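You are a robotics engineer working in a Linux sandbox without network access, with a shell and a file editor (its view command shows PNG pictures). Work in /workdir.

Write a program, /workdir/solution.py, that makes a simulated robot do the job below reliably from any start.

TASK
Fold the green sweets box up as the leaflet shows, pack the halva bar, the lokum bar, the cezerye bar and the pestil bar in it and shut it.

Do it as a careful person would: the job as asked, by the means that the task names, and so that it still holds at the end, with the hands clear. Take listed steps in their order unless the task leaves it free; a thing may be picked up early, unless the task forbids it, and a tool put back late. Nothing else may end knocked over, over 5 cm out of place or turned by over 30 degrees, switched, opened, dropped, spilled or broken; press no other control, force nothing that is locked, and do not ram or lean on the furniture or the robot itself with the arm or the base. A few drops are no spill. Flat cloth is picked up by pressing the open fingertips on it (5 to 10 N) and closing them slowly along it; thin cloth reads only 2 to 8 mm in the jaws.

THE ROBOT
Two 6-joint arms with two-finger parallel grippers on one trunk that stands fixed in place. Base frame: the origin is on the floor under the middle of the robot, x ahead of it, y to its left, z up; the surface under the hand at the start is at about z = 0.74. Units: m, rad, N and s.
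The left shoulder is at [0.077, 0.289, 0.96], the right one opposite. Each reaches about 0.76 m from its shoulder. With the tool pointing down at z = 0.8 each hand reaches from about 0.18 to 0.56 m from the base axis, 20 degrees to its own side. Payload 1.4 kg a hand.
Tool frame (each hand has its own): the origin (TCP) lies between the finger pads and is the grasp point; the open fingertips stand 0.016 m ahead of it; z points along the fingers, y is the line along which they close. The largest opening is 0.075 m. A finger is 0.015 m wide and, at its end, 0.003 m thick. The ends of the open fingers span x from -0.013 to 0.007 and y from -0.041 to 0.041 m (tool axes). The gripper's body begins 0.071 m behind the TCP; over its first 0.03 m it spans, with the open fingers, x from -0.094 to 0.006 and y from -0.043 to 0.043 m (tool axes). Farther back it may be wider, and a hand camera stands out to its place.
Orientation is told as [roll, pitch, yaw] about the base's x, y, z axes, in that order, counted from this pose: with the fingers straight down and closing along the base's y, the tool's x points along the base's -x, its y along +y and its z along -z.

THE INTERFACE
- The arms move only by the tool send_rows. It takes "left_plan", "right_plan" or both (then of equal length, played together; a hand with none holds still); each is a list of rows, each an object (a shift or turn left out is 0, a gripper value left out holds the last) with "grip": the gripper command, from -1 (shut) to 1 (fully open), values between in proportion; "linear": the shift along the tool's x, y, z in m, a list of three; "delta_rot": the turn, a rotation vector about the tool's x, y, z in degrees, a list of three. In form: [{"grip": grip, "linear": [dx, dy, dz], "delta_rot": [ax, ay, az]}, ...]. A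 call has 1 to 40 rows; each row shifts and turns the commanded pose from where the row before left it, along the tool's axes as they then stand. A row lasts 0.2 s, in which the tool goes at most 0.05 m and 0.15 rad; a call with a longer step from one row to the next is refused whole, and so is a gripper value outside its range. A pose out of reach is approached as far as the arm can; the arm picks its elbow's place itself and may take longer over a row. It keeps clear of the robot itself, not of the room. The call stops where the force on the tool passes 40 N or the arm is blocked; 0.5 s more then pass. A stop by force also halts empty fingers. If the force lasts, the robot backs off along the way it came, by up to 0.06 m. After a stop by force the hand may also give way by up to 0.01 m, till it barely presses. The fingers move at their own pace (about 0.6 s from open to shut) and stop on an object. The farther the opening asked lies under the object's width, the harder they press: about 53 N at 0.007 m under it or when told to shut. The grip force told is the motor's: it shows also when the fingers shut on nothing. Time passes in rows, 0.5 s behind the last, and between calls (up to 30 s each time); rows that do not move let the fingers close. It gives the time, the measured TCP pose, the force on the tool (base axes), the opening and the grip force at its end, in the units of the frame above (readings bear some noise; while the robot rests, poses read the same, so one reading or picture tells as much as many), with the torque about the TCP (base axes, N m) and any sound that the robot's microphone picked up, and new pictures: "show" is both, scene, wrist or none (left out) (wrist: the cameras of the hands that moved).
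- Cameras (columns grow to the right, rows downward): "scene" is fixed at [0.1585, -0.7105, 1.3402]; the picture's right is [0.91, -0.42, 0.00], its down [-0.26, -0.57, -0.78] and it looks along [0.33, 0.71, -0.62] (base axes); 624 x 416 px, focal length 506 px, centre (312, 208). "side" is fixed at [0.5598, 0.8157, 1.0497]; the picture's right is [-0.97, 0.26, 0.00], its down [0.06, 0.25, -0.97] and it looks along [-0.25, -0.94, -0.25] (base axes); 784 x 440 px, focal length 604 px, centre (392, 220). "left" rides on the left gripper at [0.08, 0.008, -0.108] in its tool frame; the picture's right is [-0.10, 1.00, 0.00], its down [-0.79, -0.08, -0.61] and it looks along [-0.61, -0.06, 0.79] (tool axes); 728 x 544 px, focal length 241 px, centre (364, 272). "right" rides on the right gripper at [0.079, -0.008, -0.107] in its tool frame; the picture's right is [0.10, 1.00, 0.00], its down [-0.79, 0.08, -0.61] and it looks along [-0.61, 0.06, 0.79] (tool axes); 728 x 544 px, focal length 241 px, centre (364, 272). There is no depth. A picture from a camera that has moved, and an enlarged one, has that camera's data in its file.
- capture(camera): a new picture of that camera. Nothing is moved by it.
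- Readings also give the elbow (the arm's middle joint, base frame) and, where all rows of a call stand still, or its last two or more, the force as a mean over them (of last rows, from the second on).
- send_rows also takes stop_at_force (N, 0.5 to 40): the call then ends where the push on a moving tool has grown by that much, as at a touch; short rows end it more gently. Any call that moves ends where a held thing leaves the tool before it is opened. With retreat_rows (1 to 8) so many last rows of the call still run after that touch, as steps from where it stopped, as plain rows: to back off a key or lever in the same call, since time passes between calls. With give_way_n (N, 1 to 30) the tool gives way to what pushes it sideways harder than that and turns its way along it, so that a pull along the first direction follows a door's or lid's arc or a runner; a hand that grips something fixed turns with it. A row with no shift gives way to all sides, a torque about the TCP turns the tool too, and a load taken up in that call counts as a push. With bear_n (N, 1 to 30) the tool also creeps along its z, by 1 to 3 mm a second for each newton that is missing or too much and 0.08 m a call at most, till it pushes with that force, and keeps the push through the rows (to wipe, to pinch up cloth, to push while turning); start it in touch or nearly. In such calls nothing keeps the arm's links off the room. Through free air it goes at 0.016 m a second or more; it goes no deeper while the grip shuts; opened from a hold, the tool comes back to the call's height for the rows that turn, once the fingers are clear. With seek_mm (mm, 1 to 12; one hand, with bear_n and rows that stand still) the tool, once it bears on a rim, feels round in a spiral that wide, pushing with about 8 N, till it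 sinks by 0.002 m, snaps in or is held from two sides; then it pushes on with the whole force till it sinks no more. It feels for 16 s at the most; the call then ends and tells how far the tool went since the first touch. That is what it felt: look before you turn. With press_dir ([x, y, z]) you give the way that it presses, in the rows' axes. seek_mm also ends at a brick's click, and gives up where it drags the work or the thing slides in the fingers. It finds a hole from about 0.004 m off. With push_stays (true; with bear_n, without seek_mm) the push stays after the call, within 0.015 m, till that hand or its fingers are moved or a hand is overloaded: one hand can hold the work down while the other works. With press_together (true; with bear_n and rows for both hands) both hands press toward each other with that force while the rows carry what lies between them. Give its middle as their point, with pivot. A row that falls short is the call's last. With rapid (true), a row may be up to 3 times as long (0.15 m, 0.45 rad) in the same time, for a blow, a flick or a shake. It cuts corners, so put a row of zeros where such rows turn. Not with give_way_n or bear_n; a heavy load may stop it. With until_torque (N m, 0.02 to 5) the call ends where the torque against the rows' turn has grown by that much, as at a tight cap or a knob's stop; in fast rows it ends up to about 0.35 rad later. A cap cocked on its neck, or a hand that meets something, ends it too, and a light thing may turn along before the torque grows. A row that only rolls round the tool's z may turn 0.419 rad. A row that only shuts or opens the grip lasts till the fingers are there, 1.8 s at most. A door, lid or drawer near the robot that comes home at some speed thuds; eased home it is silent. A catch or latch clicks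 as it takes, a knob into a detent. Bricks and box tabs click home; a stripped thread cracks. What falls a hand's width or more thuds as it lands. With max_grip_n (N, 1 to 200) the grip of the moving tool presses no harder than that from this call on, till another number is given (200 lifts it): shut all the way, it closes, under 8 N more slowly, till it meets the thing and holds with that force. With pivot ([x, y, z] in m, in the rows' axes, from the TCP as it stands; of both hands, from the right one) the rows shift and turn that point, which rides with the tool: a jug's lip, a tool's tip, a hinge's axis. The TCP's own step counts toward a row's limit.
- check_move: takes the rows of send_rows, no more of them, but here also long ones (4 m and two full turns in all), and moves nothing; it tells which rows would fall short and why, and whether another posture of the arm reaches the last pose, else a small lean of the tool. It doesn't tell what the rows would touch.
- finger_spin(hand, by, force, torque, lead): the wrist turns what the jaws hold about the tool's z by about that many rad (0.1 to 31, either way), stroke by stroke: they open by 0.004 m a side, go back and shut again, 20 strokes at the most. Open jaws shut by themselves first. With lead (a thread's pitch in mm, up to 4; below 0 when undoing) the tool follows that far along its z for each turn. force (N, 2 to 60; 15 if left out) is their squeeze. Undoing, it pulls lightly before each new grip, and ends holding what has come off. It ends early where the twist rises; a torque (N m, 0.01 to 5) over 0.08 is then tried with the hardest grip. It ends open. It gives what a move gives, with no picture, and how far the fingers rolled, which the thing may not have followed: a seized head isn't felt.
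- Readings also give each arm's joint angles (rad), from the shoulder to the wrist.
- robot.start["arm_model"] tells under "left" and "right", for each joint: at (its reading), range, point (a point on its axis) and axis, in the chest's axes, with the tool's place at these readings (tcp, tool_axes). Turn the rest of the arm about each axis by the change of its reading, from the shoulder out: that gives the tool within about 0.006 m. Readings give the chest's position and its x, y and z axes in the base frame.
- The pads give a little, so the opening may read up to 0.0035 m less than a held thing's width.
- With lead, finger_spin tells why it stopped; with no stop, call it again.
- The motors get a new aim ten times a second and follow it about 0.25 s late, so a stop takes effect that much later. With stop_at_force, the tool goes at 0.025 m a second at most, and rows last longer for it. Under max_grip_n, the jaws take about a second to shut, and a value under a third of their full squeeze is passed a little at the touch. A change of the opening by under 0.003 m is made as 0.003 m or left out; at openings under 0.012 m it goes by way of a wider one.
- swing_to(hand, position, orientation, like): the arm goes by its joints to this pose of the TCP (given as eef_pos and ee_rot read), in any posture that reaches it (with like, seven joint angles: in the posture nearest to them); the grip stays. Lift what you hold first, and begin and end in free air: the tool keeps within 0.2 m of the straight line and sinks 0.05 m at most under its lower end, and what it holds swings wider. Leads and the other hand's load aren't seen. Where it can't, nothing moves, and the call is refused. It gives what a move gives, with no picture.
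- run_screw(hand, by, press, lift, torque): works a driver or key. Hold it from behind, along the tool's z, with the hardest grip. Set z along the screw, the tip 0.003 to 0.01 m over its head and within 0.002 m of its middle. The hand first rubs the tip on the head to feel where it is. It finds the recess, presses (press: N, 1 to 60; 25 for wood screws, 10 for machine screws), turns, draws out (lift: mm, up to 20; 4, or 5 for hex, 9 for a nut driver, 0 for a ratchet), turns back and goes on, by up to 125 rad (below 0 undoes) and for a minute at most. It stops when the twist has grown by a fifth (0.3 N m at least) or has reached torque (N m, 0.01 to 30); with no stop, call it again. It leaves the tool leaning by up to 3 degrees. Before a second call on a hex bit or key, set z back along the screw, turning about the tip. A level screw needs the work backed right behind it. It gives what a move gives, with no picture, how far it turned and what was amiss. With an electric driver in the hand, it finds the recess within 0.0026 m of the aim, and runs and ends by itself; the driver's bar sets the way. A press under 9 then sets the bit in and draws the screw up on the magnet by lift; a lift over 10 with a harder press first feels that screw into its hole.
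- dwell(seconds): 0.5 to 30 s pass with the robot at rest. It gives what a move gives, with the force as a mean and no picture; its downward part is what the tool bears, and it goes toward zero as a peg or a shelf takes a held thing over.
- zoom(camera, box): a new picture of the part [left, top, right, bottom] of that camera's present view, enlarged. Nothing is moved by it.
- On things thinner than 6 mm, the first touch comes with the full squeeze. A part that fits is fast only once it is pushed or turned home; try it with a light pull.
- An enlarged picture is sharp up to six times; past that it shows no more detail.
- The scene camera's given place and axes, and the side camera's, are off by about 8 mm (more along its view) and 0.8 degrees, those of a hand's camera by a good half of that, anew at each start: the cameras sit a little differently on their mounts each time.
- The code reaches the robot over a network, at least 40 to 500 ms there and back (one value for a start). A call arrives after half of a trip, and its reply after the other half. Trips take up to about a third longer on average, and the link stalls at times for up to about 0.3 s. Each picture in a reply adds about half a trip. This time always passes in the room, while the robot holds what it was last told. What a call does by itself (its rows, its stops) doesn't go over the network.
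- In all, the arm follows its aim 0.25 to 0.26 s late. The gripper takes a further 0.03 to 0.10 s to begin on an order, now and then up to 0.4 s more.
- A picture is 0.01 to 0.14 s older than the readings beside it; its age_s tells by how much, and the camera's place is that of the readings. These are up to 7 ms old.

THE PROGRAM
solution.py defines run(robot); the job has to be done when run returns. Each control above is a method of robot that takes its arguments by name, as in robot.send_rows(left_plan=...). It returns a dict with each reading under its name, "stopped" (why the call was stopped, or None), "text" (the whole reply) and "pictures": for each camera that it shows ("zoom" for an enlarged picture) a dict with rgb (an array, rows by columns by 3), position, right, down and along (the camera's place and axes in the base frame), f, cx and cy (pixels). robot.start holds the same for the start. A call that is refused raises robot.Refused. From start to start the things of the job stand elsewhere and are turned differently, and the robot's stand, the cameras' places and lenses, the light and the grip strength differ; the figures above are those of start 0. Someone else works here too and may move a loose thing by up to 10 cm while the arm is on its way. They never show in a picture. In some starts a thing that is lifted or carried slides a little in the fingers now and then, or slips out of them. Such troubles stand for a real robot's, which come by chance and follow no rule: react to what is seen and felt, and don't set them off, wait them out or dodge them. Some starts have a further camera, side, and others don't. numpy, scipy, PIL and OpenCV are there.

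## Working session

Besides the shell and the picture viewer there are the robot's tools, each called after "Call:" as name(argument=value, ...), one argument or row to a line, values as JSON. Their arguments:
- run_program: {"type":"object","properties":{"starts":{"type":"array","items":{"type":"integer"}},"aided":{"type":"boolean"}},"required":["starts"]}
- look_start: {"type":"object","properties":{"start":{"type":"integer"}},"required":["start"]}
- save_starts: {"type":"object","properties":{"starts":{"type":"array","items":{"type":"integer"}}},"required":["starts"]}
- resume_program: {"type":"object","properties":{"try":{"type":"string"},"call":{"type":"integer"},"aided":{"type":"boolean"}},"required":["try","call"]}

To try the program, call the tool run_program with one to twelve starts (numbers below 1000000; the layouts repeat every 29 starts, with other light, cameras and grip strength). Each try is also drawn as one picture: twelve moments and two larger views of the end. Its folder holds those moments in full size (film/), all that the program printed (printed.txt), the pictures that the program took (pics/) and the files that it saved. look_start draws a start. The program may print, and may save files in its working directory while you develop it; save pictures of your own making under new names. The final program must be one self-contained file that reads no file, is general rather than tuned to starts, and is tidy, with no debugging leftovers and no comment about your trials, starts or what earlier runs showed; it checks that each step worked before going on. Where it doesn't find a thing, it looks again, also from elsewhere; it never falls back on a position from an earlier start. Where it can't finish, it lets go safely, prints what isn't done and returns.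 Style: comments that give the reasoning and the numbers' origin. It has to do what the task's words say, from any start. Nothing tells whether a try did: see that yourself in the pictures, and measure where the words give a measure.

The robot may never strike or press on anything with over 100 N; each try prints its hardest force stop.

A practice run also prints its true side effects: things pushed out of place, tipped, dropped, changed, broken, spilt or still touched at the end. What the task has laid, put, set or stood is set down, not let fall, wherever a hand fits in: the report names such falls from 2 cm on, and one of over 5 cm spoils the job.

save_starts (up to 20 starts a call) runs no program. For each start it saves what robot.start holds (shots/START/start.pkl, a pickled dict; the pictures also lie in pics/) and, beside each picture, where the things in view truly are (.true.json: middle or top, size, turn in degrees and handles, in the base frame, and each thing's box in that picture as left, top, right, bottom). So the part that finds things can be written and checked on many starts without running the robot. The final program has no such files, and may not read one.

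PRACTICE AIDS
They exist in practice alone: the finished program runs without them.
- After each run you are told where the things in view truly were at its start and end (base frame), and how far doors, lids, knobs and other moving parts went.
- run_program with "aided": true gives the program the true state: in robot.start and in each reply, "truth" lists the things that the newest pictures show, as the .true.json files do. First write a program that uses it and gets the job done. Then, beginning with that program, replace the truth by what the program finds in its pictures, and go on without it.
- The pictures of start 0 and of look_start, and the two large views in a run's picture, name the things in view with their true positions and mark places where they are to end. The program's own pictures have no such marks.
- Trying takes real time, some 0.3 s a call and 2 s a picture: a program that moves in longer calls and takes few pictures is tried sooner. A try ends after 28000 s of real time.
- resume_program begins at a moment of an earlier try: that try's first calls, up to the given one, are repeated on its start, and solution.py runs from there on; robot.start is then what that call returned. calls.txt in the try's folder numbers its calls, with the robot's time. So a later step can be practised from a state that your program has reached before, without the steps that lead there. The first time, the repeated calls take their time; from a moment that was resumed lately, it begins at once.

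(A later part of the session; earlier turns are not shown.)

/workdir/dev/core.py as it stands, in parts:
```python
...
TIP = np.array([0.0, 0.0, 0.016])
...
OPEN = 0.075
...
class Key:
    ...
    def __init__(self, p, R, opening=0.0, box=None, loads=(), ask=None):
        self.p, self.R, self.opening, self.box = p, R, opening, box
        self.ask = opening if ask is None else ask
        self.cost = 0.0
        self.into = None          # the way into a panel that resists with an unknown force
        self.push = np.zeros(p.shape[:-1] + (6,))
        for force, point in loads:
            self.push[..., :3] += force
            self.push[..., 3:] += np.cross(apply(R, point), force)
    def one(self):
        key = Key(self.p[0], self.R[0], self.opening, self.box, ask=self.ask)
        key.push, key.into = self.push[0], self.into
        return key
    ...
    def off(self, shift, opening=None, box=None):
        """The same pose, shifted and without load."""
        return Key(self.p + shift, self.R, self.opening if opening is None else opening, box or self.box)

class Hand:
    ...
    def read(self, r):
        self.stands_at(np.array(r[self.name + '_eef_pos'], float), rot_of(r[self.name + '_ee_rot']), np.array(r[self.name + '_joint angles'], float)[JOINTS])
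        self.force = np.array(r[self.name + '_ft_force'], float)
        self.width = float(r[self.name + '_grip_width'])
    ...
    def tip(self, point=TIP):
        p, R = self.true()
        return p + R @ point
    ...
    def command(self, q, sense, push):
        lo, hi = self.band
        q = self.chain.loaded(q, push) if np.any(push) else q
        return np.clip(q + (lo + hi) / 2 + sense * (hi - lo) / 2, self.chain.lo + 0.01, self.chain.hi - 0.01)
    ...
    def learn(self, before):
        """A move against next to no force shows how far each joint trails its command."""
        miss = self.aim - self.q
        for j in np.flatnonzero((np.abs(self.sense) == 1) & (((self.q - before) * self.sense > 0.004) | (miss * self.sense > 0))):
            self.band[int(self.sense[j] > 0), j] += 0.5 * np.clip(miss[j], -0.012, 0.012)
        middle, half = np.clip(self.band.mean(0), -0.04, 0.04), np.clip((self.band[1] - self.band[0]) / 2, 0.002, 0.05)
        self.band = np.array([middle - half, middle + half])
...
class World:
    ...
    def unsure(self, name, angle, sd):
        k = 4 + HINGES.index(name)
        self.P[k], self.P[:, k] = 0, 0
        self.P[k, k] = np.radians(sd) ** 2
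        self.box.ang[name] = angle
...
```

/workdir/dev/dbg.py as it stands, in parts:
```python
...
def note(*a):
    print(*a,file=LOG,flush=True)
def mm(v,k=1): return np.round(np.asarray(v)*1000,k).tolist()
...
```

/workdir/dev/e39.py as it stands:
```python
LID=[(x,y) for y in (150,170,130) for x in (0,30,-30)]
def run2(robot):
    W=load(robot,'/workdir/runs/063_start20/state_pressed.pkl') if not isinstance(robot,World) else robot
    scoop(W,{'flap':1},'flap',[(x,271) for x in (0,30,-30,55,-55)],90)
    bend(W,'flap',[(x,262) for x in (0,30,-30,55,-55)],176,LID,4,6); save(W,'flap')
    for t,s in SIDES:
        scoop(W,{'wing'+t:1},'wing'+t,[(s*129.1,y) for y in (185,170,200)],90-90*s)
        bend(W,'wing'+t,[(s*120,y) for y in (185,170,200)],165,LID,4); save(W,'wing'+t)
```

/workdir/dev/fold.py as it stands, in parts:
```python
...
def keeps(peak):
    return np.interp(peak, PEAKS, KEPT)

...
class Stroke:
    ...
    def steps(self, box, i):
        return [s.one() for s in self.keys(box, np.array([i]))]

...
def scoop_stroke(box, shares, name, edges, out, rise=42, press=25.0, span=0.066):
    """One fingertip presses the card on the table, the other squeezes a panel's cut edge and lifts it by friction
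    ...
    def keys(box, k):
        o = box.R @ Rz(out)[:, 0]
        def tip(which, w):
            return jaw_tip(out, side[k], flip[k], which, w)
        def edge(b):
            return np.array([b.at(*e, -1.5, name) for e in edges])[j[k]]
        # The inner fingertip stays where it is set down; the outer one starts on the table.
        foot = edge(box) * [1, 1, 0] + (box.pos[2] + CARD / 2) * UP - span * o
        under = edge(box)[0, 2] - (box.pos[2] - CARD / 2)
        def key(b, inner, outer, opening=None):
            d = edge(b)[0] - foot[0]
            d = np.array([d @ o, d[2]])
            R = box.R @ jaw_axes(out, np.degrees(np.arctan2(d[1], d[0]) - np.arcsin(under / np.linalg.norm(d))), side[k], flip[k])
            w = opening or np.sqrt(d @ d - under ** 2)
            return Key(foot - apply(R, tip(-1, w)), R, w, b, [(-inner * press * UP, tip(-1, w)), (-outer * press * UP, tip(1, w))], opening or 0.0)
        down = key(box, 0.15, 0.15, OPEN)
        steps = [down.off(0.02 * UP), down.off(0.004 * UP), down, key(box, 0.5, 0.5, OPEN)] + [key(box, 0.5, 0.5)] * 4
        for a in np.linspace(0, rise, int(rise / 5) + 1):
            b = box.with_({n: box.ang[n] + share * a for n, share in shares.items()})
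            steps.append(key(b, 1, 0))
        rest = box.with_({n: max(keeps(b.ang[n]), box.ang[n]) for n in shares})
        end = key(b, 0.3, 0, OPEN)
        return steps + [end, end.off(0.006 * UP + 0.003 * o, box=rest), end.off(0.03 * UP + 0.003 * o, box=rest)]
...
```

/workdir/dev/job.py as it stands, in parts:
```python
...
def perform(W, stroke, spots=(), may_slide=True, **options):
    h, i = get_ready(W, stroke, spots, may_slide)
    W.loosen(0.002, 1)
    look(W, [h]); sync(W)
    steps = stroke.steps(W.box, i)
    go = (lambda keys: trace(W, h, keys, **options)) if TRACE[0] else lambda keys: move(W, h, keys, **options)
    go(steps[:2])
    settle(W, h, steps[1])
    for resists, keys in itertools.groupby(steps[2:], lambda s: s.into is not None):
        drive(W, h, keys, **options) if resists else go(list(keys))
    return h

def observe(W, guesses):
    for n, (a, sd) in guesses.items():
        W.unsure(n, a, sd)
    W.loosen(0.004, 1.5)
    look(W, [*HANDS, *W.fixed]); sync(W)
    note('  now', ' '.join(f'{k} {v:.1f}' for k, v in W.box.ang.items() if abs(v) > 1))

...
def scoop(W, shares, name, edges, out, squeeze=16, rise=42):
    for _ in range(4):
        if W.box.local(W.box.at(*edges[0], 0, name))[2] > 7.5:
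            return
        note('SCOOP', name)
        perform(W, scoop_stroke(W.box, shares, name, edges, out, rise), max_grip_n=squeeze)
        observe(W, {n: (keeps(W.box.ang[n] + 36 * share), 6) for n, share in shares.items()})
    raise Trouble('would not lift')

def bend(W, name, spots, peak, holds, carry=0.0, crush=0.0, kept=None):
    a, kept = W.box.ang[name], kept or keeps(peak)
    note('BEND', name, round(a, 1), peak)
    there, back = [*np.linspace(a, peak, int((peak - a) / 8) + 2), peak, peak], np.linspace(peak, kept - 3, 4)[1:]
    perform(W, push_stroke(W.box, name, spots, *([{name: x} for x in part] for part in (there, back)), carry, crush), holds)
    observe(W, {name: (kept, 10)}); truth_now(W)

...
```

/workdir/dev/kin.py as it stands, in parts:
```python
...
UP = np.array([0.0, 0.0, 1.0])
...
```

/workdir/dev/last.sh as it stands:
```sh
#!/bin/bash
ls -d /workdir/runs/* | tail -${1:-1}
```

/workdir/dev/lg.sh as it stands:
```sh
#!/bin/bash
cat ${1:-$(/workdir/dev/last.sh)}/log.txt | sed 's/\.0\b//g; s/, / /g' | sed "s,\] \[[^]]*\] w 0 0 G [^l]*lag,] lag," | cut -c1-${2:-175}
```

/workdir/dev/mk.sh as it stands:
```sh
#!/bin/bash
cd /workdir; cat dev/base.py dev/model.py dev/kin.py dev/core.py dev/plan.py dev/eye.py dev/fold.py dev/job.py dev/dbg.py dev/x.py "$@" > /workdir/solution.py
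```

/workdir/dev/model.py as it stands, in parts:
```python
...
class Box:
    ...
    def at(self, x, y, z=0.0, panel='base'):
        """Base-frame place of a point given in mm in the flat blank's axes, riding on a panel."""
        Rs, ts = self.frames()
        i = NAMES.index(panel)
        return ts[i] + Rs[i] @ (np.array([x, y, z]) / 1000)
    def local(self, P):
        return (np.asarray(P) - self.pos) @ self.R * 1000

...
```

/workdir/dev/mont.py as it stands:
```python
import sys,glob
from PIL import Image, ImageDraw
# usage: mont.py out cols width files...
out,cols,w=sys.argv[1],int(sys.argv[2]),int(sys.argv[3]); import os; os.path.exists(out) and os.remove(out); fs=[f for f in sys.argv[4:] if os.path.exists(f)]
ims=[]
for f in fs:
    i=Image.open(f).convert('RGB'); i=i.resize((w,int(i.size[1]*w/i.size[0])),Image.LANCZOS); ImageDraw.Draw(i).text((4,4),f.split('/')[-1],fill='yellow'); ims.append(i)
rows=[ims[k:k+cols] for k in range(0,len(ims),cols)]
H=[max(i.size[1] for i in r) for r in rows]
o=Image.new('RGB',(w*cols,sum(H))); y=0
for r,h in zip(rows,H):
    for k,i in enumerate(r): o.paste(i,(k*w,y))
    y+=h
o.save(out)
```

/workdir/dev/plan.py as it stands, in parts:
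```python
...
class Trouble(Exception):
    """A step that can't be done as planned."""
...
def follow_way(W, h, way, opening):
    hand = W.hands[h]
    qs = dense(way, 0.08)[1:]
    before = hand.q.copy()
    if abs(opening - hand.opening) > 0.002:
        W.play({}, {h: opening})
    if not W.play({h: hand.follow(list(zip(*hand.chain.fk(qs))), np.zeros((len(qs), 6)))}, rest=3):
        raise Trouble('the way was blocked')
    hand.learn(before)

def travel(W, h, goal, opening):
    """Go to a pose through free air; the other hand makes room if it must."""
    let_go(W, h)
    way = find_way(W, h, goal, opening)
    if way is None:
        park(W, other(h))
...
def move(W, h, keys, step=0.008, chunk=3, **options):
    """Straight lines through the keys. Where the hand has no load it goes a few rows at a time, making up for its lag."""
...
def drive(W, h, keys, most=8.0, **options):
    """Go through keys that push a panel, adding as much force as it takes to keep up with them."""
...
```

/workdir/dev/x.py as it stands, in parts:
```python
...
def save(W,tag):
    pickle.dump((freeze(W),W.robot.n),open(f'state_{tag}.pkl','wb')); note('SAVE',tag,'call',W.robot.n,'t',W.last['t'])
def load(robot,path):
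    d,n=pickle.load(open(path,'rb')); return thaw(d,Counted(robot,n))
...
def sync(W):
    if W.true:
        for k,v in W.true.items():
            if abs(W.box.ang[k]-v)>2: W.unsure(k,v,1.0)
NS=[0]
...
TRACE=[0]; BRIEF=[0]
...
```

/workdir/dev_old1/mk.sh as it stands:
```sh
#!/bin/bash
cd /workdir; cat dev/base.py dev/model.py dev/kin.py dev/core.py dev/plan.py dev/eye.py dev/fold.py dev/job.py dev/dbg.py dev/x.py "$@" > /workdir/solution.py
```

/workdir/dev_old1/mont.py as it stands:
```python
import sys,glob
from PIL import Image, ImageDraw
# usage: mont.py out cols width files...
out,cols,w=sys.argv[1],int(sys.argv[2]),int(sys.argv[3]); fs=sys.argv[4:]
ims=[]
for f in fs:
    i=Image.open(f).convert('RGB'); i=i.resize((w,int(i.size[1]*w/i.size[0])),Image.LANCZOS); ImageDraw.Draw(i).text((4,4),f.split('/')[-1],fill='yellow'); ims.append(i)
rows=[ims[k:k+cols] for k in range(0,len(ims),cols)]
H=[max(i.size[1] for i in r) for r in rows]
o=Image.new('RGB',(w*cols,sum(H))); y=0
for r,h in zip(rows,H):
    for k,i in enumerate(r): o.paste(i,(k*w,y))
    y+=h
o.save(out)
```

```bash
cd /workdir; dev/lg.sh "" 260 | grep -v '^look\|  now' | sed 's/front 8.* bear- [0-9.]*//' | tail -30
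```

```text
SCOOP flap
READY left 11 1.15
SCOOP flap
READY left 9 1.14
SCOOP flap
READY left 9 1.14
SCOOP flap
READY left 9 1.14
Traceback (most recent call last):
  File "solution.py" line 1429 in run
    try: run2(robot)
  File "solution.py" line 1445 in run2
    scoop(W,{'flap':1},'flap',[(x,271) for x in (0,30,-30,55,-55)],90)
  File "solution.py" line 1300 in scoop
    raise Trouble('would not lift')
<run_path>.Trouble: would not lift
```

```bash
cd /workdir; dev/lg.sh "" 260 | sed 's/front 8.* bear- [0-9.]*//' | head -18; d=$(dev/last.sh); ls $d/pics | grep png | tr '\n' ' '; python3 dev/mont.py /tmp/m.png 2 640 $(ls $d/pics/*left.png | tail -2) $(ls $d/pics/*scene.png | tail -1) $(ls $d/pics/*side.png | tail -1)
```

```text
SCOOP flap
READY left 11 1.15
look 624 left (141 172) off [2 2 2] 0 top 80/90 inner 99/89
look 633 left right scene side (771 911) off [4 1 2] 0 
  now 
SCOOP flap
READY left 9 1.14
look 638 left (151 178) off [3 1 2] 0 
look 647 left right scene side (769 898) off [4 1 2] 0 
  now 
SCOOP flap
READY left 9 1.14
look 652 left (143 177) off [4 1 2] -1 
look 661 left right scene side (762 899) off [4 1 2] 0 
  now 
SCOOP flap
READY left 9 1.14
look 666 left (155 185) off [3 2 2] 0 
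678_right.png 681_left.png 691_left.png 692_right.png 693_scene.png 694_side.png 696_left.png 705_left.png 706_right.png 707_scene.png 708_side.png 710_left.png 719_left.png 720_right.png 721_scene.png 722_side.png 724_left.png 733_left.png 734_right.png 735_scene.png 736_side.png 
```

View /tmp/m.png

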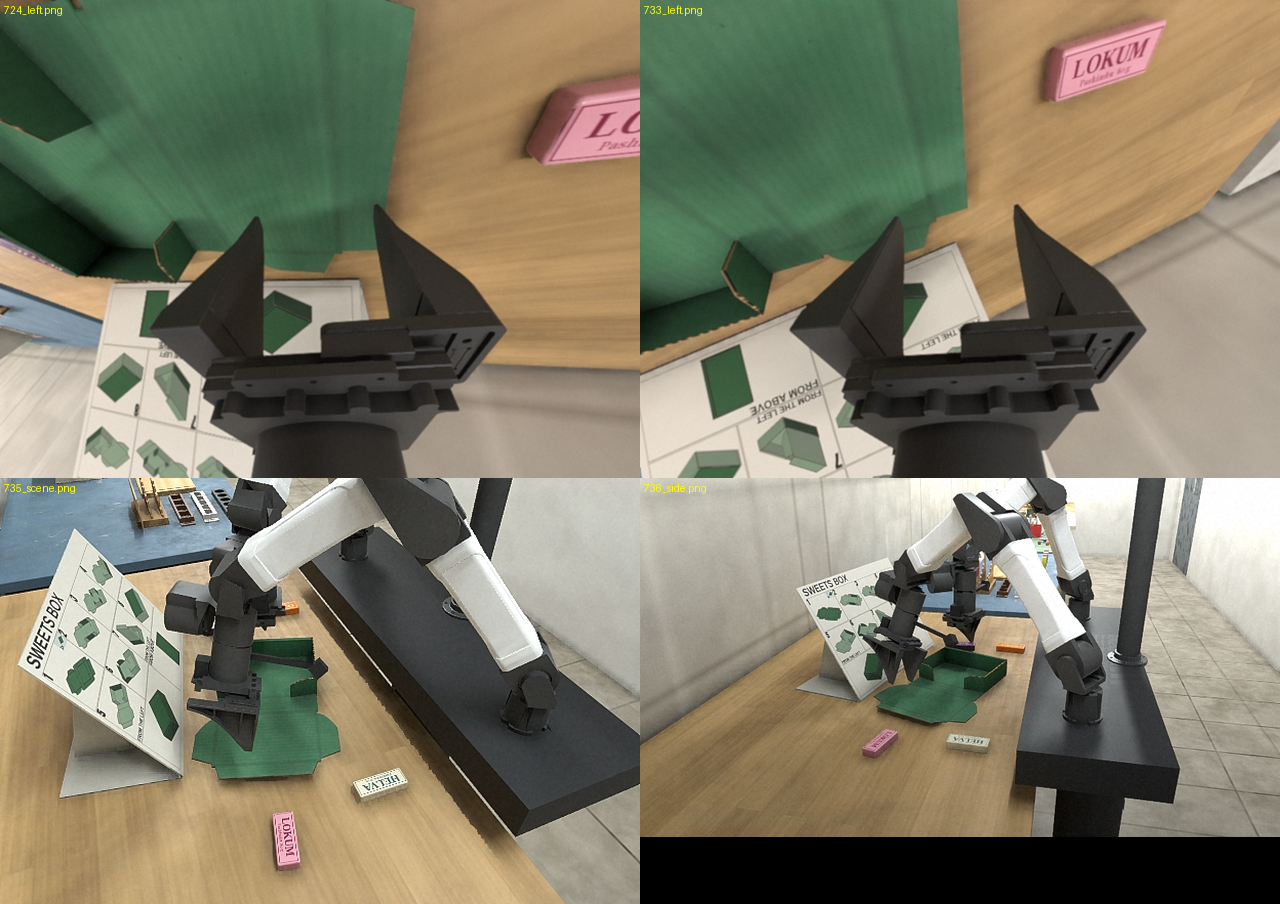

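```bash
cd /workdir; grep now runs/064_start20/log.txt | sed 's/.*inner [0-9.]*//; s/side+.*//'
```

```text
 
 
 flap 9.4 
 flap 17.9 
```

```bash
cd /workdir/dev; cat > e40.py <<'E'
def run2(robot):
    W=load(robot,'/workdir/runs/063_start20/state_pressed.pkl'); TRACE[0]=1; BRIEF[0]=0
    perform(W,scoop_stroke(W.box,{'flap':1},'flap',[(x,271) for x in (0,30,-30,55,-55)],90),max_grip_n=16)
E
./mk.sh dev/e40.py
```

```text
(no output)
```

Call:
resume_program(
  try="063_start20",
  call=621,
  aided=true,
)

```text
start 20: the program ran to its end; ended at 769 s after 47 calls; force stops 0; side effects: none; picture: runs/065_start20/film.png
truly, at the start (base frame, m): green sweets box middle [0.354, -0.071, 0.741], turned 0.0 degrees; halva bar middle [0.273, 0.258, 0.749], turned -1.0 degrees; green sweets box inside top [0.354, -0.069, 0.743], turned 0.0 degrees; lokum bar middle [0.446, 0.293, 0.749], turned 77.0 degrees; cezerye bar middle [0.25, -0.302, 0.749], turned -4.0 degrees; pestil bar middle [0.401, -0.289, 0.749], turned -174.0 degrees; green sweets box inner wall middle [0.354, -0.212, 0.741], turned to 0.0 degrees (shut 90.0, open 0.0); green sweets box wall top middle [0.354, -0.186, 0.741], turned to -0.0 degrees (shut 90.0, open 0.0); green sweets box front wall middle [0.354, -0.16, 0.741], turned to -0.0 degrees (shut 90.0, open 0.0); green sweets box left front ear middle [0.235, -0.163, 0.741], turned to -0.0 degrees (shut 90.0, open 0.0); green sweets box left lid wing middle [0.245, 0.105, 0.741], turned to 0.0 degrees (shut 90.0, open 0.0); green sweets box left back ear middle [0.235, 0.018, 0.741], turned to 0.0 degrees (shut 90.0, open 0.0); green sweets box lid middle [0.354, 0.102, 0.741], turned to -0.0 degrees (shut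 90.0, open 0.0); green sweets box back wall middle [0.354, 0.018, 0.741], turned to -0.0 degrees (shut 90.0, open 0.0); green sweets box right front ear middle [0.473, -0.163, 0.741], turned to -0.0 degrees (shut 90.0, open 0.0); green sweets box left side middle [0.235, -0.071, 0.741], turned to 0.0 degrees (shut 90.0, open 0.0)
truly, at the end (base frame, m): green sweets box middle [0.342, -0.105, 0.742], turned -20.0 degrees; halva bar middle [0.273, 0.258, 0.749], turned -1.0 degrees; green sweets box inside top [0.343, -0.103, 0.743], turned -20.0 degrees; lokum bar middle [0.446, 0.293, 0.749], turned 77.0 degrees; cezerye bar middle [0.25, -0.302, 0.749], turned -4.0 degrees; pestil bar middle [0.401, -0.289, 0.749], turned -174.0 degrees; green sweets box wall top middle [0.321, -0.165, 0.787], turned to 89.9 degrees (shut 90.0, open 0.0); green sweets box inner wall middle [0.323, -0.161, 0.764], turned to 89.2 degrees (shut 90.0, open 0.0); green sweets box lid flap middle [0.427, 0.133, 0.742], turned to 0.1 degrees (shut 90.0, open 0.0); green sweets box front wall middle [0.32, -0.168, 0.764], turned to 89.3 degrees (shut 90.0, open 0.0); green sweets box right front ear middle [0.386, -0.188, 0.764], turned to 89.6 degrees (shut 90.0, open 0.0); green sweets box right side middle [0.434, -0.137, 0.764], turned to 89.2 degrees (shut 90.0, open 0.0); green sweets box lid middle [0.4, 0.058, 0.742], turned to -0.0 degrees (shut 90.0, open 0.0); green sweets box left side middle [0.251, -0.073, 0.764], turned to 89.2 degrees (shut 90.0, open 0.0); green sweets box right back ear middle [0.433, -0.065, 0.764], turned to 80.0 degrees (shut 90.0, open 0.0); green sweets box left back ear middle [0.297, -0.017, 0.764], turned to 79.6 degrees (shut 90.0, open 0.0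)
truly, parts that move: green sweets box inner wall turns from 90 (shut) to 0 (open) degrees: 0 at the start, 0 to 89.2 on the way, 89.2 at the end; green sweets box wall top turns from 90 (shut) to 0 (open) degrees: -0 at the start, -0 to 89.9 on the way, 89.9 at the end; green sweets box front wall turns from 90 (shut) to 0 (open) degrees: -0 at the start, -0 to 89.3 on the way, 89.3 at the end; green sweets box left front ear turns from 90 (shut) to 0 (open) degrees: -0 at the start, -0 to -0 on the way, -0 at the end; green sweets box left lid wing turns from 90 (shut) to 0 (open) degrees: 0 at the start, 0 to 0 on the way, 0 at the end; green sweets box left back ear turns from 90 (shut) to 0 (open) degrees: 0 at the start, 0 to 79.7 on the way, 79.6 at the end; green sweets box lid turns from 90 (shut) to 0 (open) degrees: -0 at the start, -0 to -0 on the way, -0 at the end; green sweets box back wall turns from 90 (shut) to 0 (open) degrees: -0 at the start, -0 to -0 on the way, -0 at the end
```

```bash
cd /workdir; cat $(dev/last.sh)/log.txt | sed 's/\.0\b//g; s/, / /g' | cut -c1-190; d=$(dev/last.sh); python3 dev/mont.py /tmp/m.png 3 420 $d/s_00{3,7,9}.png $d/s_01{1,3,6}.png
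```

```text
READY left 11 1.15
look 624 left (139 173) off [2 2 2] 0 top 80/90 inner 99/89
   s 0 tips [34.7 186.9 53.3] [36.4 261.1 42.4] w 75 75 G 0.1 lag [-31 18 -26] [6 7 1] push [0 0 0] F [-1 -0 -1]  box [-1 -3] 0
   s 1 tips [33.9 187.3 35.3] [35.4 261.5 24.8] w 75 75 G 0.1 lag [-35 18 -26] [6 7 1] push [0 0 0] F [-0 0 -2]  box [-1 -3] 0
   s 2 tips [14.7 191.9 11.5] [14.9 266.3 3.4] w 74.8 75 G 0.1 lag [-16 14 -7] [4 3 -0] push [0 0 -7] F [1 1 -10]  box [-1 -3] 0
   s 3 tips [13.9 193.1 5.2] [13.9 267.6 1.4] w 74.6 75 G 0 lag [-14 12 -4] [0 2 -0] push [0 0 -25] F [4 1 -24]  box [-1 -3] 0
   s 4 tips [12.1 210.7 -0.3] [12.4 264.5 -0.4] w 53.8 0 G 3.5 lag [-14 0 -2] [-2 1 0] push [0 0 -25] F [8 -3 -23]  box [-1 -3] 0
   s 5 tips [12.6 217.2 0] [12.9 259.8 0] w 42.6 0 G 5.6 lag [-12 -1 -0] [-3 1 0] push [0 0 -25] F [7 -2 -18]  box [-1 -4] 0
   s 6 tips [13.3 222.1 0] [13.7 254.9 0] w 32.8 0 G 5.2 lag [-13 -0 -0] [-3 1 1] push [0 0 -25] F [5 -1 -18]  box [-1 -6] 0
   s 7 tips [14.1 228.4 0] [14.4 249 0] w 20.6 0 G 5.4 lag [-14 -1 -0] [-3 1 1] push [0 0 -25] F [4 -2 -16]  box [-1 -7] 0
   s 8 tips [14.9 235.1 -0] [15 244.1 0.1] w 9 0 G 3.6 lag [-15 -1 -0] [-3 1 1] push [0 0 -25] F [3 -1 -18]  box [-1 -7] 0
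   s 9 tips [16 239 0.9] [16 239 0.9] w 0 0 G 39.2 lag [-16 -1 1] [-2 1 1] push [0 0 -25] F [-5 -1 -12]  box [-1 -7] 0
   s 10 tips [16.9 238.6 1.6] [16.9 238.6 1.6] w 0 0 G 39.9 lag [-16 -1 2] [-1 2 1] push [0 0 -25] F [-6 1 -7]  box [-1 -7] 0
   s 11 tips [17.3 238.3 1.9] [17.3 238.3 1.9] w 0 0 G 39.5 lag [-17 -1 3] [-1 2 0] push [0 0 -25] F [-6 -0 -7]  box [-1 -7] 0
   s 12 tips [15.8 236.8 0.4] [15.8 236.8 0.4] w 0 0 G 39.6 lag [-16 0 6] [-1 2 0] push [0 0 -25] F [7 -2 -15]  box [-1 -7] 0
   s 13 tips [15.7 236.5 -0.1] [15.7 236.5 -0.1] w 0 0 G 39.9 lag [-15 -0 8] [-1 2 0] push [0 0 -25] F [7 -3 -15]  box [-1 -7] 0
   s 14 tips [15.5 235.9 0] [15.5 235.9 0] w 0 0 G 39.1 lag [-15 -0 10] [-1 2 0] push [0 0 -25] F [7 -4 -14]  box [-1 -7] 0
   s 15 tips [15.7 235.5 0.2] [15.7 235.5 0.2] w 0 0 G 39.6 lag [-15 -1 11] [-0 2 0] push [0 0 -25] F [7 -4 -13]  box [-1 -7] 0
   s 16 tips [15.6 234.9 -0.1] [15.6 234.9 -0.1] w 0 0 G 39.6 lag [-15 -1 12] [-0 2 -0] push [0 0 -25] F [8 -5 -12]  box [-1 -7] 0
   s 17 tips [25.9 199.3 5.1] [23.6 270.5 28.5] w 75 75 G 0 lag [-24 5 -2] [3 5 -0] push [0 0 -7] F [-8 2 2]  box [-3 -35] 0
   s 18 tips [21.6 192.5 36.2] [20.1 264.9 55.7] w 75 75 G 0.1 lag [-19 14 -26] [6 5 0] push [0 0 0] F [-7 2 2] bear- 80 box [-3 -35] 0
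   s 19 tips [17.8 197.9 54.4] [16.4 269.5 76.6] w 75 75 G 0 lag [-17 10 -19] [3 4 0] push [0 0 0] F [9 -2 -0] bear- 80 box [-3 -35] 0
```

View /tmp/m.png

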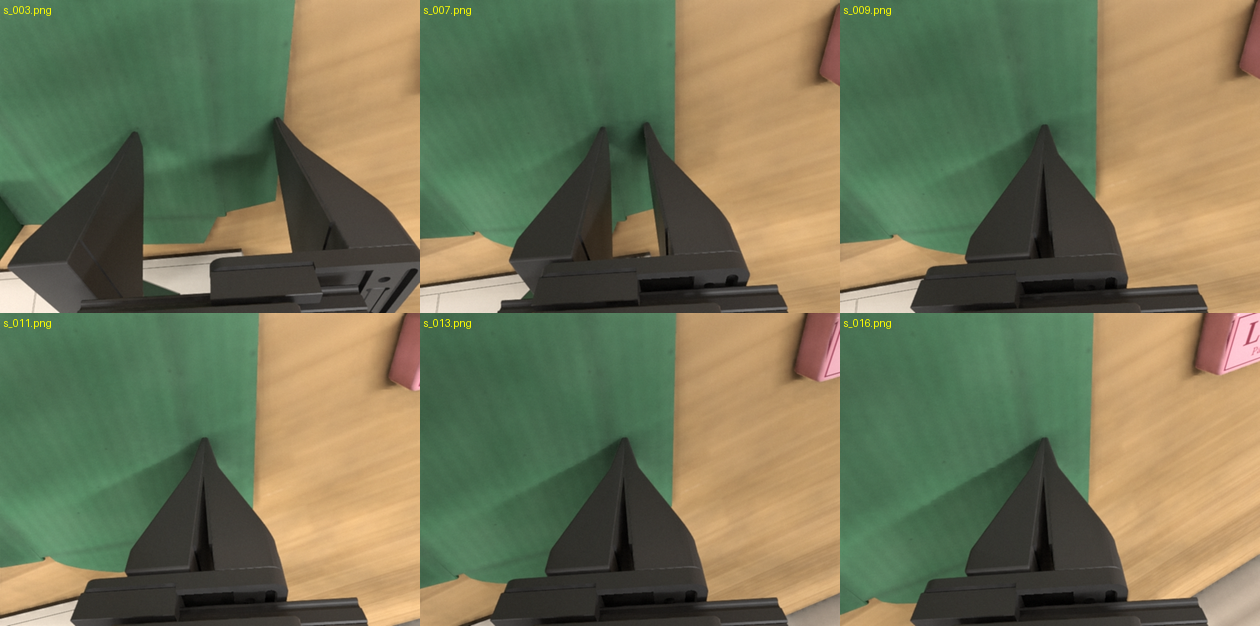

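```bash
cd /workdir/dev; python3 - <<'E'
s=open('plan.py').read()
s=s.replace("""        raise Trouble('the way was blocked')
    hand.learn(before)
""","""        raise Trouble('the way was blocked')
    if np.linalg.norm(hand.tip() - hand.key(hand.aim).p - hand.key(hand.aim).R @ TIP) > 0.018:
        # So far off in free air, the robot's commanded pose isn't the one kept here.
        note('RESYNC', h, mm(hand.tip() - hand.key(hand.aim).p - hand.key(hand.aim).R @ TIP))
        hand.cmd = hand.command(hand.q, hand.sense, 0)
    else:
        hand.learn(before)
""")
open('plan.py','w').write(s)
s=open('core.py').read()
s=s.replace("""        self.into = None          # the way into a panel that resists with an unknown force
""","""        self.into = None          # the way into a panel that resists with an unknown force
        self.least = 0.0          # the opening under which the jaws have missed what they should hold
""")
s=s.replace("key.push, key.into = self.push[0], self.into","key.push, key.into, key.least = self.push[0], self.into, self.least")
open('core.py','w').write(s)
s=open('fold.py').read()
s=s.replace("""key(box, 0.5, 0.5, OPEN)] + [key(box, 0.5, 0.5)] * 4
""","""key(box, 0.5, 0.5, OPEN)] + [key(box, 0.5, 0.5) for _ in range(4)]
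        steps[-1].least = span - 0.018
""")
open('fold.py','w').write(s)
s=open('job.py').read()
i=s.index("    for resists, keys in"); j=s.index("def observe")
s=s[:i]+'''    hand, part, done = W.hands[h], [], True
    for key, after in zip(steps[2:-2], steps[3:]):
        part.append(key)
        if key.least or after is steps[-2] or (key.into is None) != (after.into is None):
            done = (go(part) if key.into is None else drive(W, h, part, **options)) and hand.width >= key.least
            part = []
            if not done:
                note('BAIL', mm(hand.width))
                break
    if not (done and go(steps[-2:])):
        # The hand goes straight up before it opens, or it would shove the box.
        here = hand.key()
        here.opening = here.ask = hand.opening if hand.width < 0.002 else min(hand.width + 0.012, OPEN)
        move(W, h, [here.off(0), here.off(0.012 * UP), here.off(0.03 * UP - 0.02 * here.R[:, 2])])
    return done

'''+s[j:]
s=s.replace("""    for _ in range(4):
        if W.box.local(W.box.at(*edges[0], 0, name))[2] > 7.5:
            return
        note('SCOOP', name)
        perform(W, scoop_stroke(W.box, shares, name, edges, out, rise), max_grip_n=squeeze)
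        observe(W, {n: (keeps(W.box.ang[n] + 36 * share), 6) for n, share in shares.items()})
    raise Trouble('would not lift')
""","""    for attempt in itertools.count():
        if W.box.local(W.box.at(*edges[0], 0, name))[2] > 7.5:
            return
        if attempt == 5:
            raise Trouble('would not lift')
        note('SCOOP', name)
        done = perform(W, scoop_stroke(W.box, shares, name, edges, out, rise), max_grip_n=squeeze)
        observe(W, {n: (keeps(W.box.ang[n] + 36 * share) if done else W.box.ang[n], 6) for n, share in shares.items()})
""")
open('job.py','w').write(s)
s=open('x.py').read()
s=s.replace("            if abs(W.box.ang[k]-v)>2: W.unsure(k,v,1.0)","            if abs(W.box.ang[k]-v)>2: W.unsure(k,v,1.0)")
open('x.py','w').write(s)
E
sed -i "s/    scoop(W,{'flap':1}/    if W is not robot: W.unsure('top',90,1); W.unsure('inner',89,1); H=W.hands['left']; H.band=np.array([[-6, -25, -26, -14, -10, -11], [6, 25, 10, 17, 10, 11]]) \/ 1000; H.cmd=H.command(H.q,H.sense,0)\n&/" e39.py; ./mk.sh dev/e39.py
```

```text
(no output)
```

Call:
resume_program(
  try="063_start20",
  call=621,
  aided=true,
)

```text
start 20: the program ran to its end; ended at 1032 s after 233 calls; force stops 0; side effects: gb box lid is still touched; picture: runs/066_start20/film.png
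truly, at the start (base frame, m): green sweets box middle [0.354, -0.071, 0.741], turned 0.0 degrees; halva bar middle [0.273, 0.258, 0.749], turned -1.0 degrees; green sweets box inside top [0.354, -0.069, 0.743], turned 0.0 degrees; lokum bar middle [0.446, 0.293, 0.749], turned 77.0 degrees; cezerye bar middle [0.25, -0.302, 0.749], turned -4.0 degrees; pestil bar middle [0.401, -0.289, 0.749], turned -174.0 degrees; green sweets box inner wall middle [0.354, -0.212, 0.741], turned to 0.0 degrees (shut 90.0, open 0.0); green sweets box wall top middle [0.354, -0.186, 0.741], turned to -0.0 degrees (shut 90.0, open 0.0); green sweets box front wall middle [0.354, -0.16, 0.741], turned to -0.0 degrees (shut 90.0, open 0.0); green sweets box left front ear middle [0.235, -0.163, 0.741], turned to -0.0 degrees (shut 90.0, open 0.0); green sweets box left lid wing middle [0.245, 0.105, 0.741], turned to 0.0 degrees (shut 90.0, open 0.0); green sweets box left back ear middle [0.235, 0.018, 0.741], turned to 0.0 degrees (shut 90.0, open 0.0); green sweets box lid middle [0.354, 0.102, 0.741], turned to -0.0 degrees (shut 90.0, open 0.0); green sweets box back wall middle [0.354, 0.018, 0.741], turned to -0.0 degrees (shut 90.0, open 0.0); green sweets box right front ear middle [0.473, -0.163, 0.741], turned to -0.0 degrees (shut 90.0, open 0.0); green sweets box left side middle [0.235, -0.071, 0.741], turned to 0.0 degrees (shut 90.0, open 0.0)
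truly, at the end (base frame, m): green sweets box middle [0.358, -0.075, 0.742], turned -10.0 degrees; halva bar middle [0.273, 0.258, 0.749], turned -1.0 degrees; green sweets box inside top [0.358, -0.073, 0.743], turned -10.0 degrees; lokum bar middle [0.446, 0.293, 0.749], turned 77.0 degrees; cezerye bar middle [0.25, -0.302, 0.749], turned -4.0 degrees; pestil bar middle [0.401, -0.289, 0.749], turned -174.0 degrees; green sweets box back wall middle [0.373, 0.013, 0.741], turned to -0.0 degrees (shut 90.0, open 0.0); green sweets box lid middle [0.387, 0.096, 0.741], turned to 0.0 degrees (shut 90.0, open 0.0); green sweets box right back ear middle [0.44, -0.021, 0.764], turned to 80.0 degrees (shut 90.0, open 0.0); green sweets box left lid wing middle [0.282, 0.117, 0.747], turned to 18.7 degrees (shut 90.0, open 0.0); green sweets box right lid wing middle [0.478, 0.083, 0.758], turned to 92.1 degrees (shut 90.0, open 0.0); green sweets box lid flap middle [0.397, 0.153, 0.759], turned to 100.8 degrees (shut 90.0, open 0.0); green sweets box left back ear middle [0.299, 0.004, 0.764], turned to 79.7 degrees (shut 90.0, open 0.0); green sweets box right side middle [0.453, -0.092, 0.764], turned to 89.2 degrees (shut 90.0, open 0.0); green sweets box left side middle [0.263, -0.059, 0.764], turned to 89.3 degrees (shut 90.0, open 0.0); green sweets box inner wall middle [0.348, -0.134, 0.764], turned to 89.3 degrees (shut 90.0, open 0.0)
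truly, parts that move: green sweets box inner wall turns from 90 (shut) to 0 (open) degrees: 0 at the start, 0 to 89.3 on the way, 89.3 at the end; green sweets box wall top turns from 90 (shut) to 0 (open) degrees: -0 at the start, -0 to 89.9 on the way, 89.8 at the end; green sweets box front wall turns from 90 (shut) to 0 (open) degrees: -0 at the start, -0 to 89.3 on the way, 89.3 at the end; green sweets box left front ear turns from 90 (shut) to 0 (open) degrees: -0 at the start, -0 to 89.6 on the way, 89.6 at the end; green sweets box left lid wing turns from 90 (shut) to 0 (open) degrees: 0 at the start, 0 to 34.5 on the way, 18.7 at the end; green sweets box left back ear turns from 90 (shut) to 0 (open) degrees: 0 at the start, 0 to 79.7 on the way, 79.7 at the end; green sweets box lid turns from 90 (shut) to 0 (open) degrees: -0 at the start, -0 to 0.3 on the way, 0 at the end; green sweets box back wall turns from 90 (shut) to 0 (open) degrees: -0 at the start, -0.3 to 0.1 on the way, -0 at the end
```

```bash
cd /workdir; dev/lg.sh "" 260 | grep -v '^look\|  now' | sed 's/front 8.*inner [0-9.]*//; s/side+.* bear- [0-9.]*//' | tail -30
```

```text
SCOOP flap
READY left 11 1.15
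BEND flap 13.5 176
READY left 610 0.86
TRUE  685 top 89.8 inner 89.2 flap 100.9  [355 -72] -19 0
SAVE flap call 685 t 812.2
SCOOP wing+
SLIDE 0.54 [-0.001 -0.003 10.053]
READY right 63 1.21
READY left 9 1.09
SCOOP wing+
READY left 9 1.09
BEND wing+ 14.9 165
READY left 1069 0.68
TRUE  778 inner 89.3 flap 100.8  [356 -75] -9 0
SAVE wing+ call 778 t 933.7
SCOOP wing-
READY left 10 1.12
SCOOP wing-
READY left 10 1.12
BEND wing- 16.4 165
READY left 573 0.71
TRUE  854 inner 89.3 flap 100.8  wing- 18.7 [358 -75] -10 0
SAVE wing- call 854 t 1031.6
```

```bash
cd /workdir/dev; grep now ../runs/066_start20/log.txt | sed 's/.*flap/flap/; s/side+.* bear- [0-9.]*//'; cat > e41.py <<'E'
LID=[(x,y) for y in (150,170,130) for x in (0,30,-30)]
def run2(robot):
    W=load(robot,'/workdir/runs/066_start20/state_wing-.pkl'); TRACE[0]=1; BRIEF[0]='x'
    bend(W,'wing-',[(-120,y) for y in (185,170,200)],165,LID,4); save(W,'wing-')
E
./mk.sh dev/e41.py
```

```text
flap 13.5 
flap 100.3 
flap 100.5 
flap 100.4 
flap 100.4 
flap 100.3  wing- 9.9
flap 100.3  wing- 16.4
flap 100.1  wing- 18.7
```

Call:
resume_program(
  try="066_start20",
  call=854,
  aided=true,
)

```text
start 20: the program ran to its end; ended at 1083 s after 73 calls; force stops 0; side effects: gb box lid is still touched; picture: runs/067_start20/film.png
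truly, at the start (base frame, m): green sweets box middle [0.354, -0.071, 0.741], turned 0.0 degrees; halva bar middle [0.273, 0.258, 0.749], turned -1.0 degrees; green sweets box inside top [0.354, -0.069, 0.743], turned 0.0 degrees; lokum bar middle [0.446, 0.293, 0.749], turned 77.0 degrees; cezerye bar middle [0.25, -0.302, 0.749], turned -4.0 degrees; pestil bar middle [0.401, -0.289, 0.749], turned -174.0 degrees; green sweets box inner wall middle [0.354, -0.212, 0.741], turned to 0.0 degrees (shut 90.0, open 0.0); green sweets box wall top middle [0.354, -0.186, 0.741], turned to -0.0 degrees (shut 90.0, open 0.0); green sweets box front wall middle [0.354, -0.16, 0.741], turned to -0.0 degrees (shut 90.0, open 0.0); green sweets box left front ear middle [0.235, -0.163, 0.741], turned to -0.0 degrees (shut 90.0, open 0.0); green sweets box left lid wing middle [0.245, 0.105, 0.741], turned to 0.0 degrees (shut 90.0, open 0.0); green sweets box left back ear middle [0.235, 0.018, 0.741], turned to 0.0 degrees (shut 90.0, open 0.0); green sweets box lid middle [0.354, 0.102, 0.741], turned to -0.0 degrees (shut 90.0, open 0.0); green sweets box back wall middle [0.354, 0.018, 0.741], turned to -0.0 degrees (shut 90.0, open 0.0); green sweets box right front ear middle [0.473, -0.163, 0.741], turned to -0.0 degrees (shut 90.0, open 0.0); green sweets box left side middle [0.235, -0.071, 0.741], turned to 0.0 degrees (shut 90.0, open 0.0)
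truly, at the end (base frame, m): green sweets box middle [0.363, -0.076, 0.742], turned -12.0 degrees; halva bar middle [0.273, 0.258, 0.749], turned -1.0 degrees; green sweets box inside top [0.363, -0.074, 0.743], turned -12.0 degrees; lokum bar middle [0.446, 0.293, 0.749], turned 77.0 degrees; cezerye bar middle [0.25, -0.302, 0.749], turned -4.0 degrees; pestil bar middle [0.401, -0.289, 0.749], turned -174.0 degrees; green sweets box back wall middle [0.381, 0.011, 0.741], turned to -0.0 degrees (shut 90.0, open 0.0); green sweets box lid middle [0.398, 0.093, 0.741], turned to 0.0 degrees (shut 90.0, open 0.0); green sweets box left lid wing middle [0.297, 0.118, 0.753], turned to 42.3 degrees (shut 90.0, open 0.0); green sweets box right back ear middle [0.447, -0.025, 0.764], turned to 80.0 degrees (shut 90.0, open 0.0); green sweets box right lid wing middle [0.488, 0.077, 0.758], turned to 92.1 degrees (shut 90.0, open 0.0); green sweets box lid flap middle [0.41, 0.15, 0.759], turned to 100.8 degrees (shut 90.0, open 0.0); green sweets box left back ear middle [0.307, 0.005, 0.764], turned to 79.7 degrees (shut 90.0, open 0.0); green sweets box right side middle [0.458, -0.096, 0.764], turned to 89.2 degrees (shut 90.0, open 0.0); green sweets box left side middle [0.268, -0.056, 0.764], turned to 89.3 degrees (shut 90.0, open 0.0); green sweets box inner wall middle [0.351, -0.135, 0.764], turned to 89.3 degrees (shut 90.0, open 0.0)
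truly, parts that move: green sweets box inner wall turns from 90 (shut) to 0 (open) degrees: 0 at the start, 0 to 89.3 on the way, 89.3 at the end; green sweets box wall top turns from 90 (shut) to 0 (open) degrees: -0 at the start, -0 to 89.9 on the way, 89.8 at the end; green sweets box front wall turns from 90 (shut) to 0 (open) degrees: -0 at the start, -0 to 89.3 on the way, 89.3 at the end; green sweets box left front ear turns from 90 (shut) to 0 (open) degrees: -0 at the start, -0 to -0 on the way, -0 at the end; green sweets box left lid wing turns from 90 (shut) to 0 (open) degrees: 0 at the start, 0 to 88.2 on the way, 42.3 at the end; green sweets box left back ear turns from 90 (shut) to 0 (open) degrees: 0 at the start, 0 to 79.7 on the way, 79.7 at the end; green sweets box lid turns from 90 (shut) to 0 (open) degrees: -0 at the start, -0 to 0.3 on the way, 0 at the end; green sweets box back wall turns from 90 (shut) to 0 (open) degrees: -0 at the start, -0.3 to 0.1 on the way, -0 at the end
```

```bash
cd /workdir; dev/lg.sh "" 260 | grep -v '  now' | sed 's/front 8.*inner [0-9.]*//; s/side+.* bear- [0-9.]*//' | head -20;  d=$(dev/last.sh); python3 dev/mont.py /tmp/m.png 3 420 $d/s_00{1,3,4,5,6,8}.png
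```

```text
BEND wing- 18.7 165
READY left 573 0.64
look 856 left (122 147) off [3 -0 2] 0 
 s 0 [-142 37] w0 lag [-1 -1 -2] P [0 0 0]  [-3 -0] 0
 s 1 [-140 2] w0 lag [2 0 -1] P [0 0 0]  [-3 -0] 0
 s 2 [-130 1] w0 lag [-3 -0 -1] P [4 -0 0]  [-2 -0] 0
 s 3 [-127 6] w0 lag [-2 -1 -1] P [4 -0 -0] wing- 25 [-2 -0] 0
 s 4 [-126 9] w0 lag [-3 -0 -0] P [3 -0 -0] wing- 32 [-2 -0] 0
 s 5 [-124 12] w0 lag [-2 -1 1] P [3 -0 -0] wing- 37 [-2 -0] 0
 s 6 [-122 15] w0 lag [-0 -1 2] P [3 -0 0] wing- 42 [-2 -0] 0
 s 7 [-120 19] w0 lag [2 -2 1] P [2 -0 0] wing- 40 [-2 -0] 0
 s 8 [-118 24] w0 lag [3 -2 -1] P [1 -1 1] wing- 44 [-2 -0] 0
 s 9 [-118 22] w0 lag [9 -3 3] P [1 -1 1] wing- 41 [-2 -0] 0
 s 10 [-118 22] w0 lag [13 -3 5] P [1 -1 1] wing- 39 [-1 -0] 0
 s 11 [-113 24] w0 lag [14 -3 2] P [2 -2 1] wing- 43 [-0 0] 0
 s 12 [-106 28] w0 lag [12 -3 1] P [4 -2 2] wing- 51 [2 -1] 0
 s 13 [-90 35] w0 lag [0 -1 -6] P [5 -2 2] wing- 88 [2 -1] 0
 s 14 [-35 42] w0 lag [-53 27 -14] P [5 -2 1] wing- 56 [2 -1] 0
 s 15 [-92 24] w0 lag [11 -10 3] P [-1 1 -1] wing- 46 [2 -1] 0
 s 16 [-72 26] w0 lag [-7 5 -1] P [-0 -0 -0] wing- 46 [2 -1] 0
```

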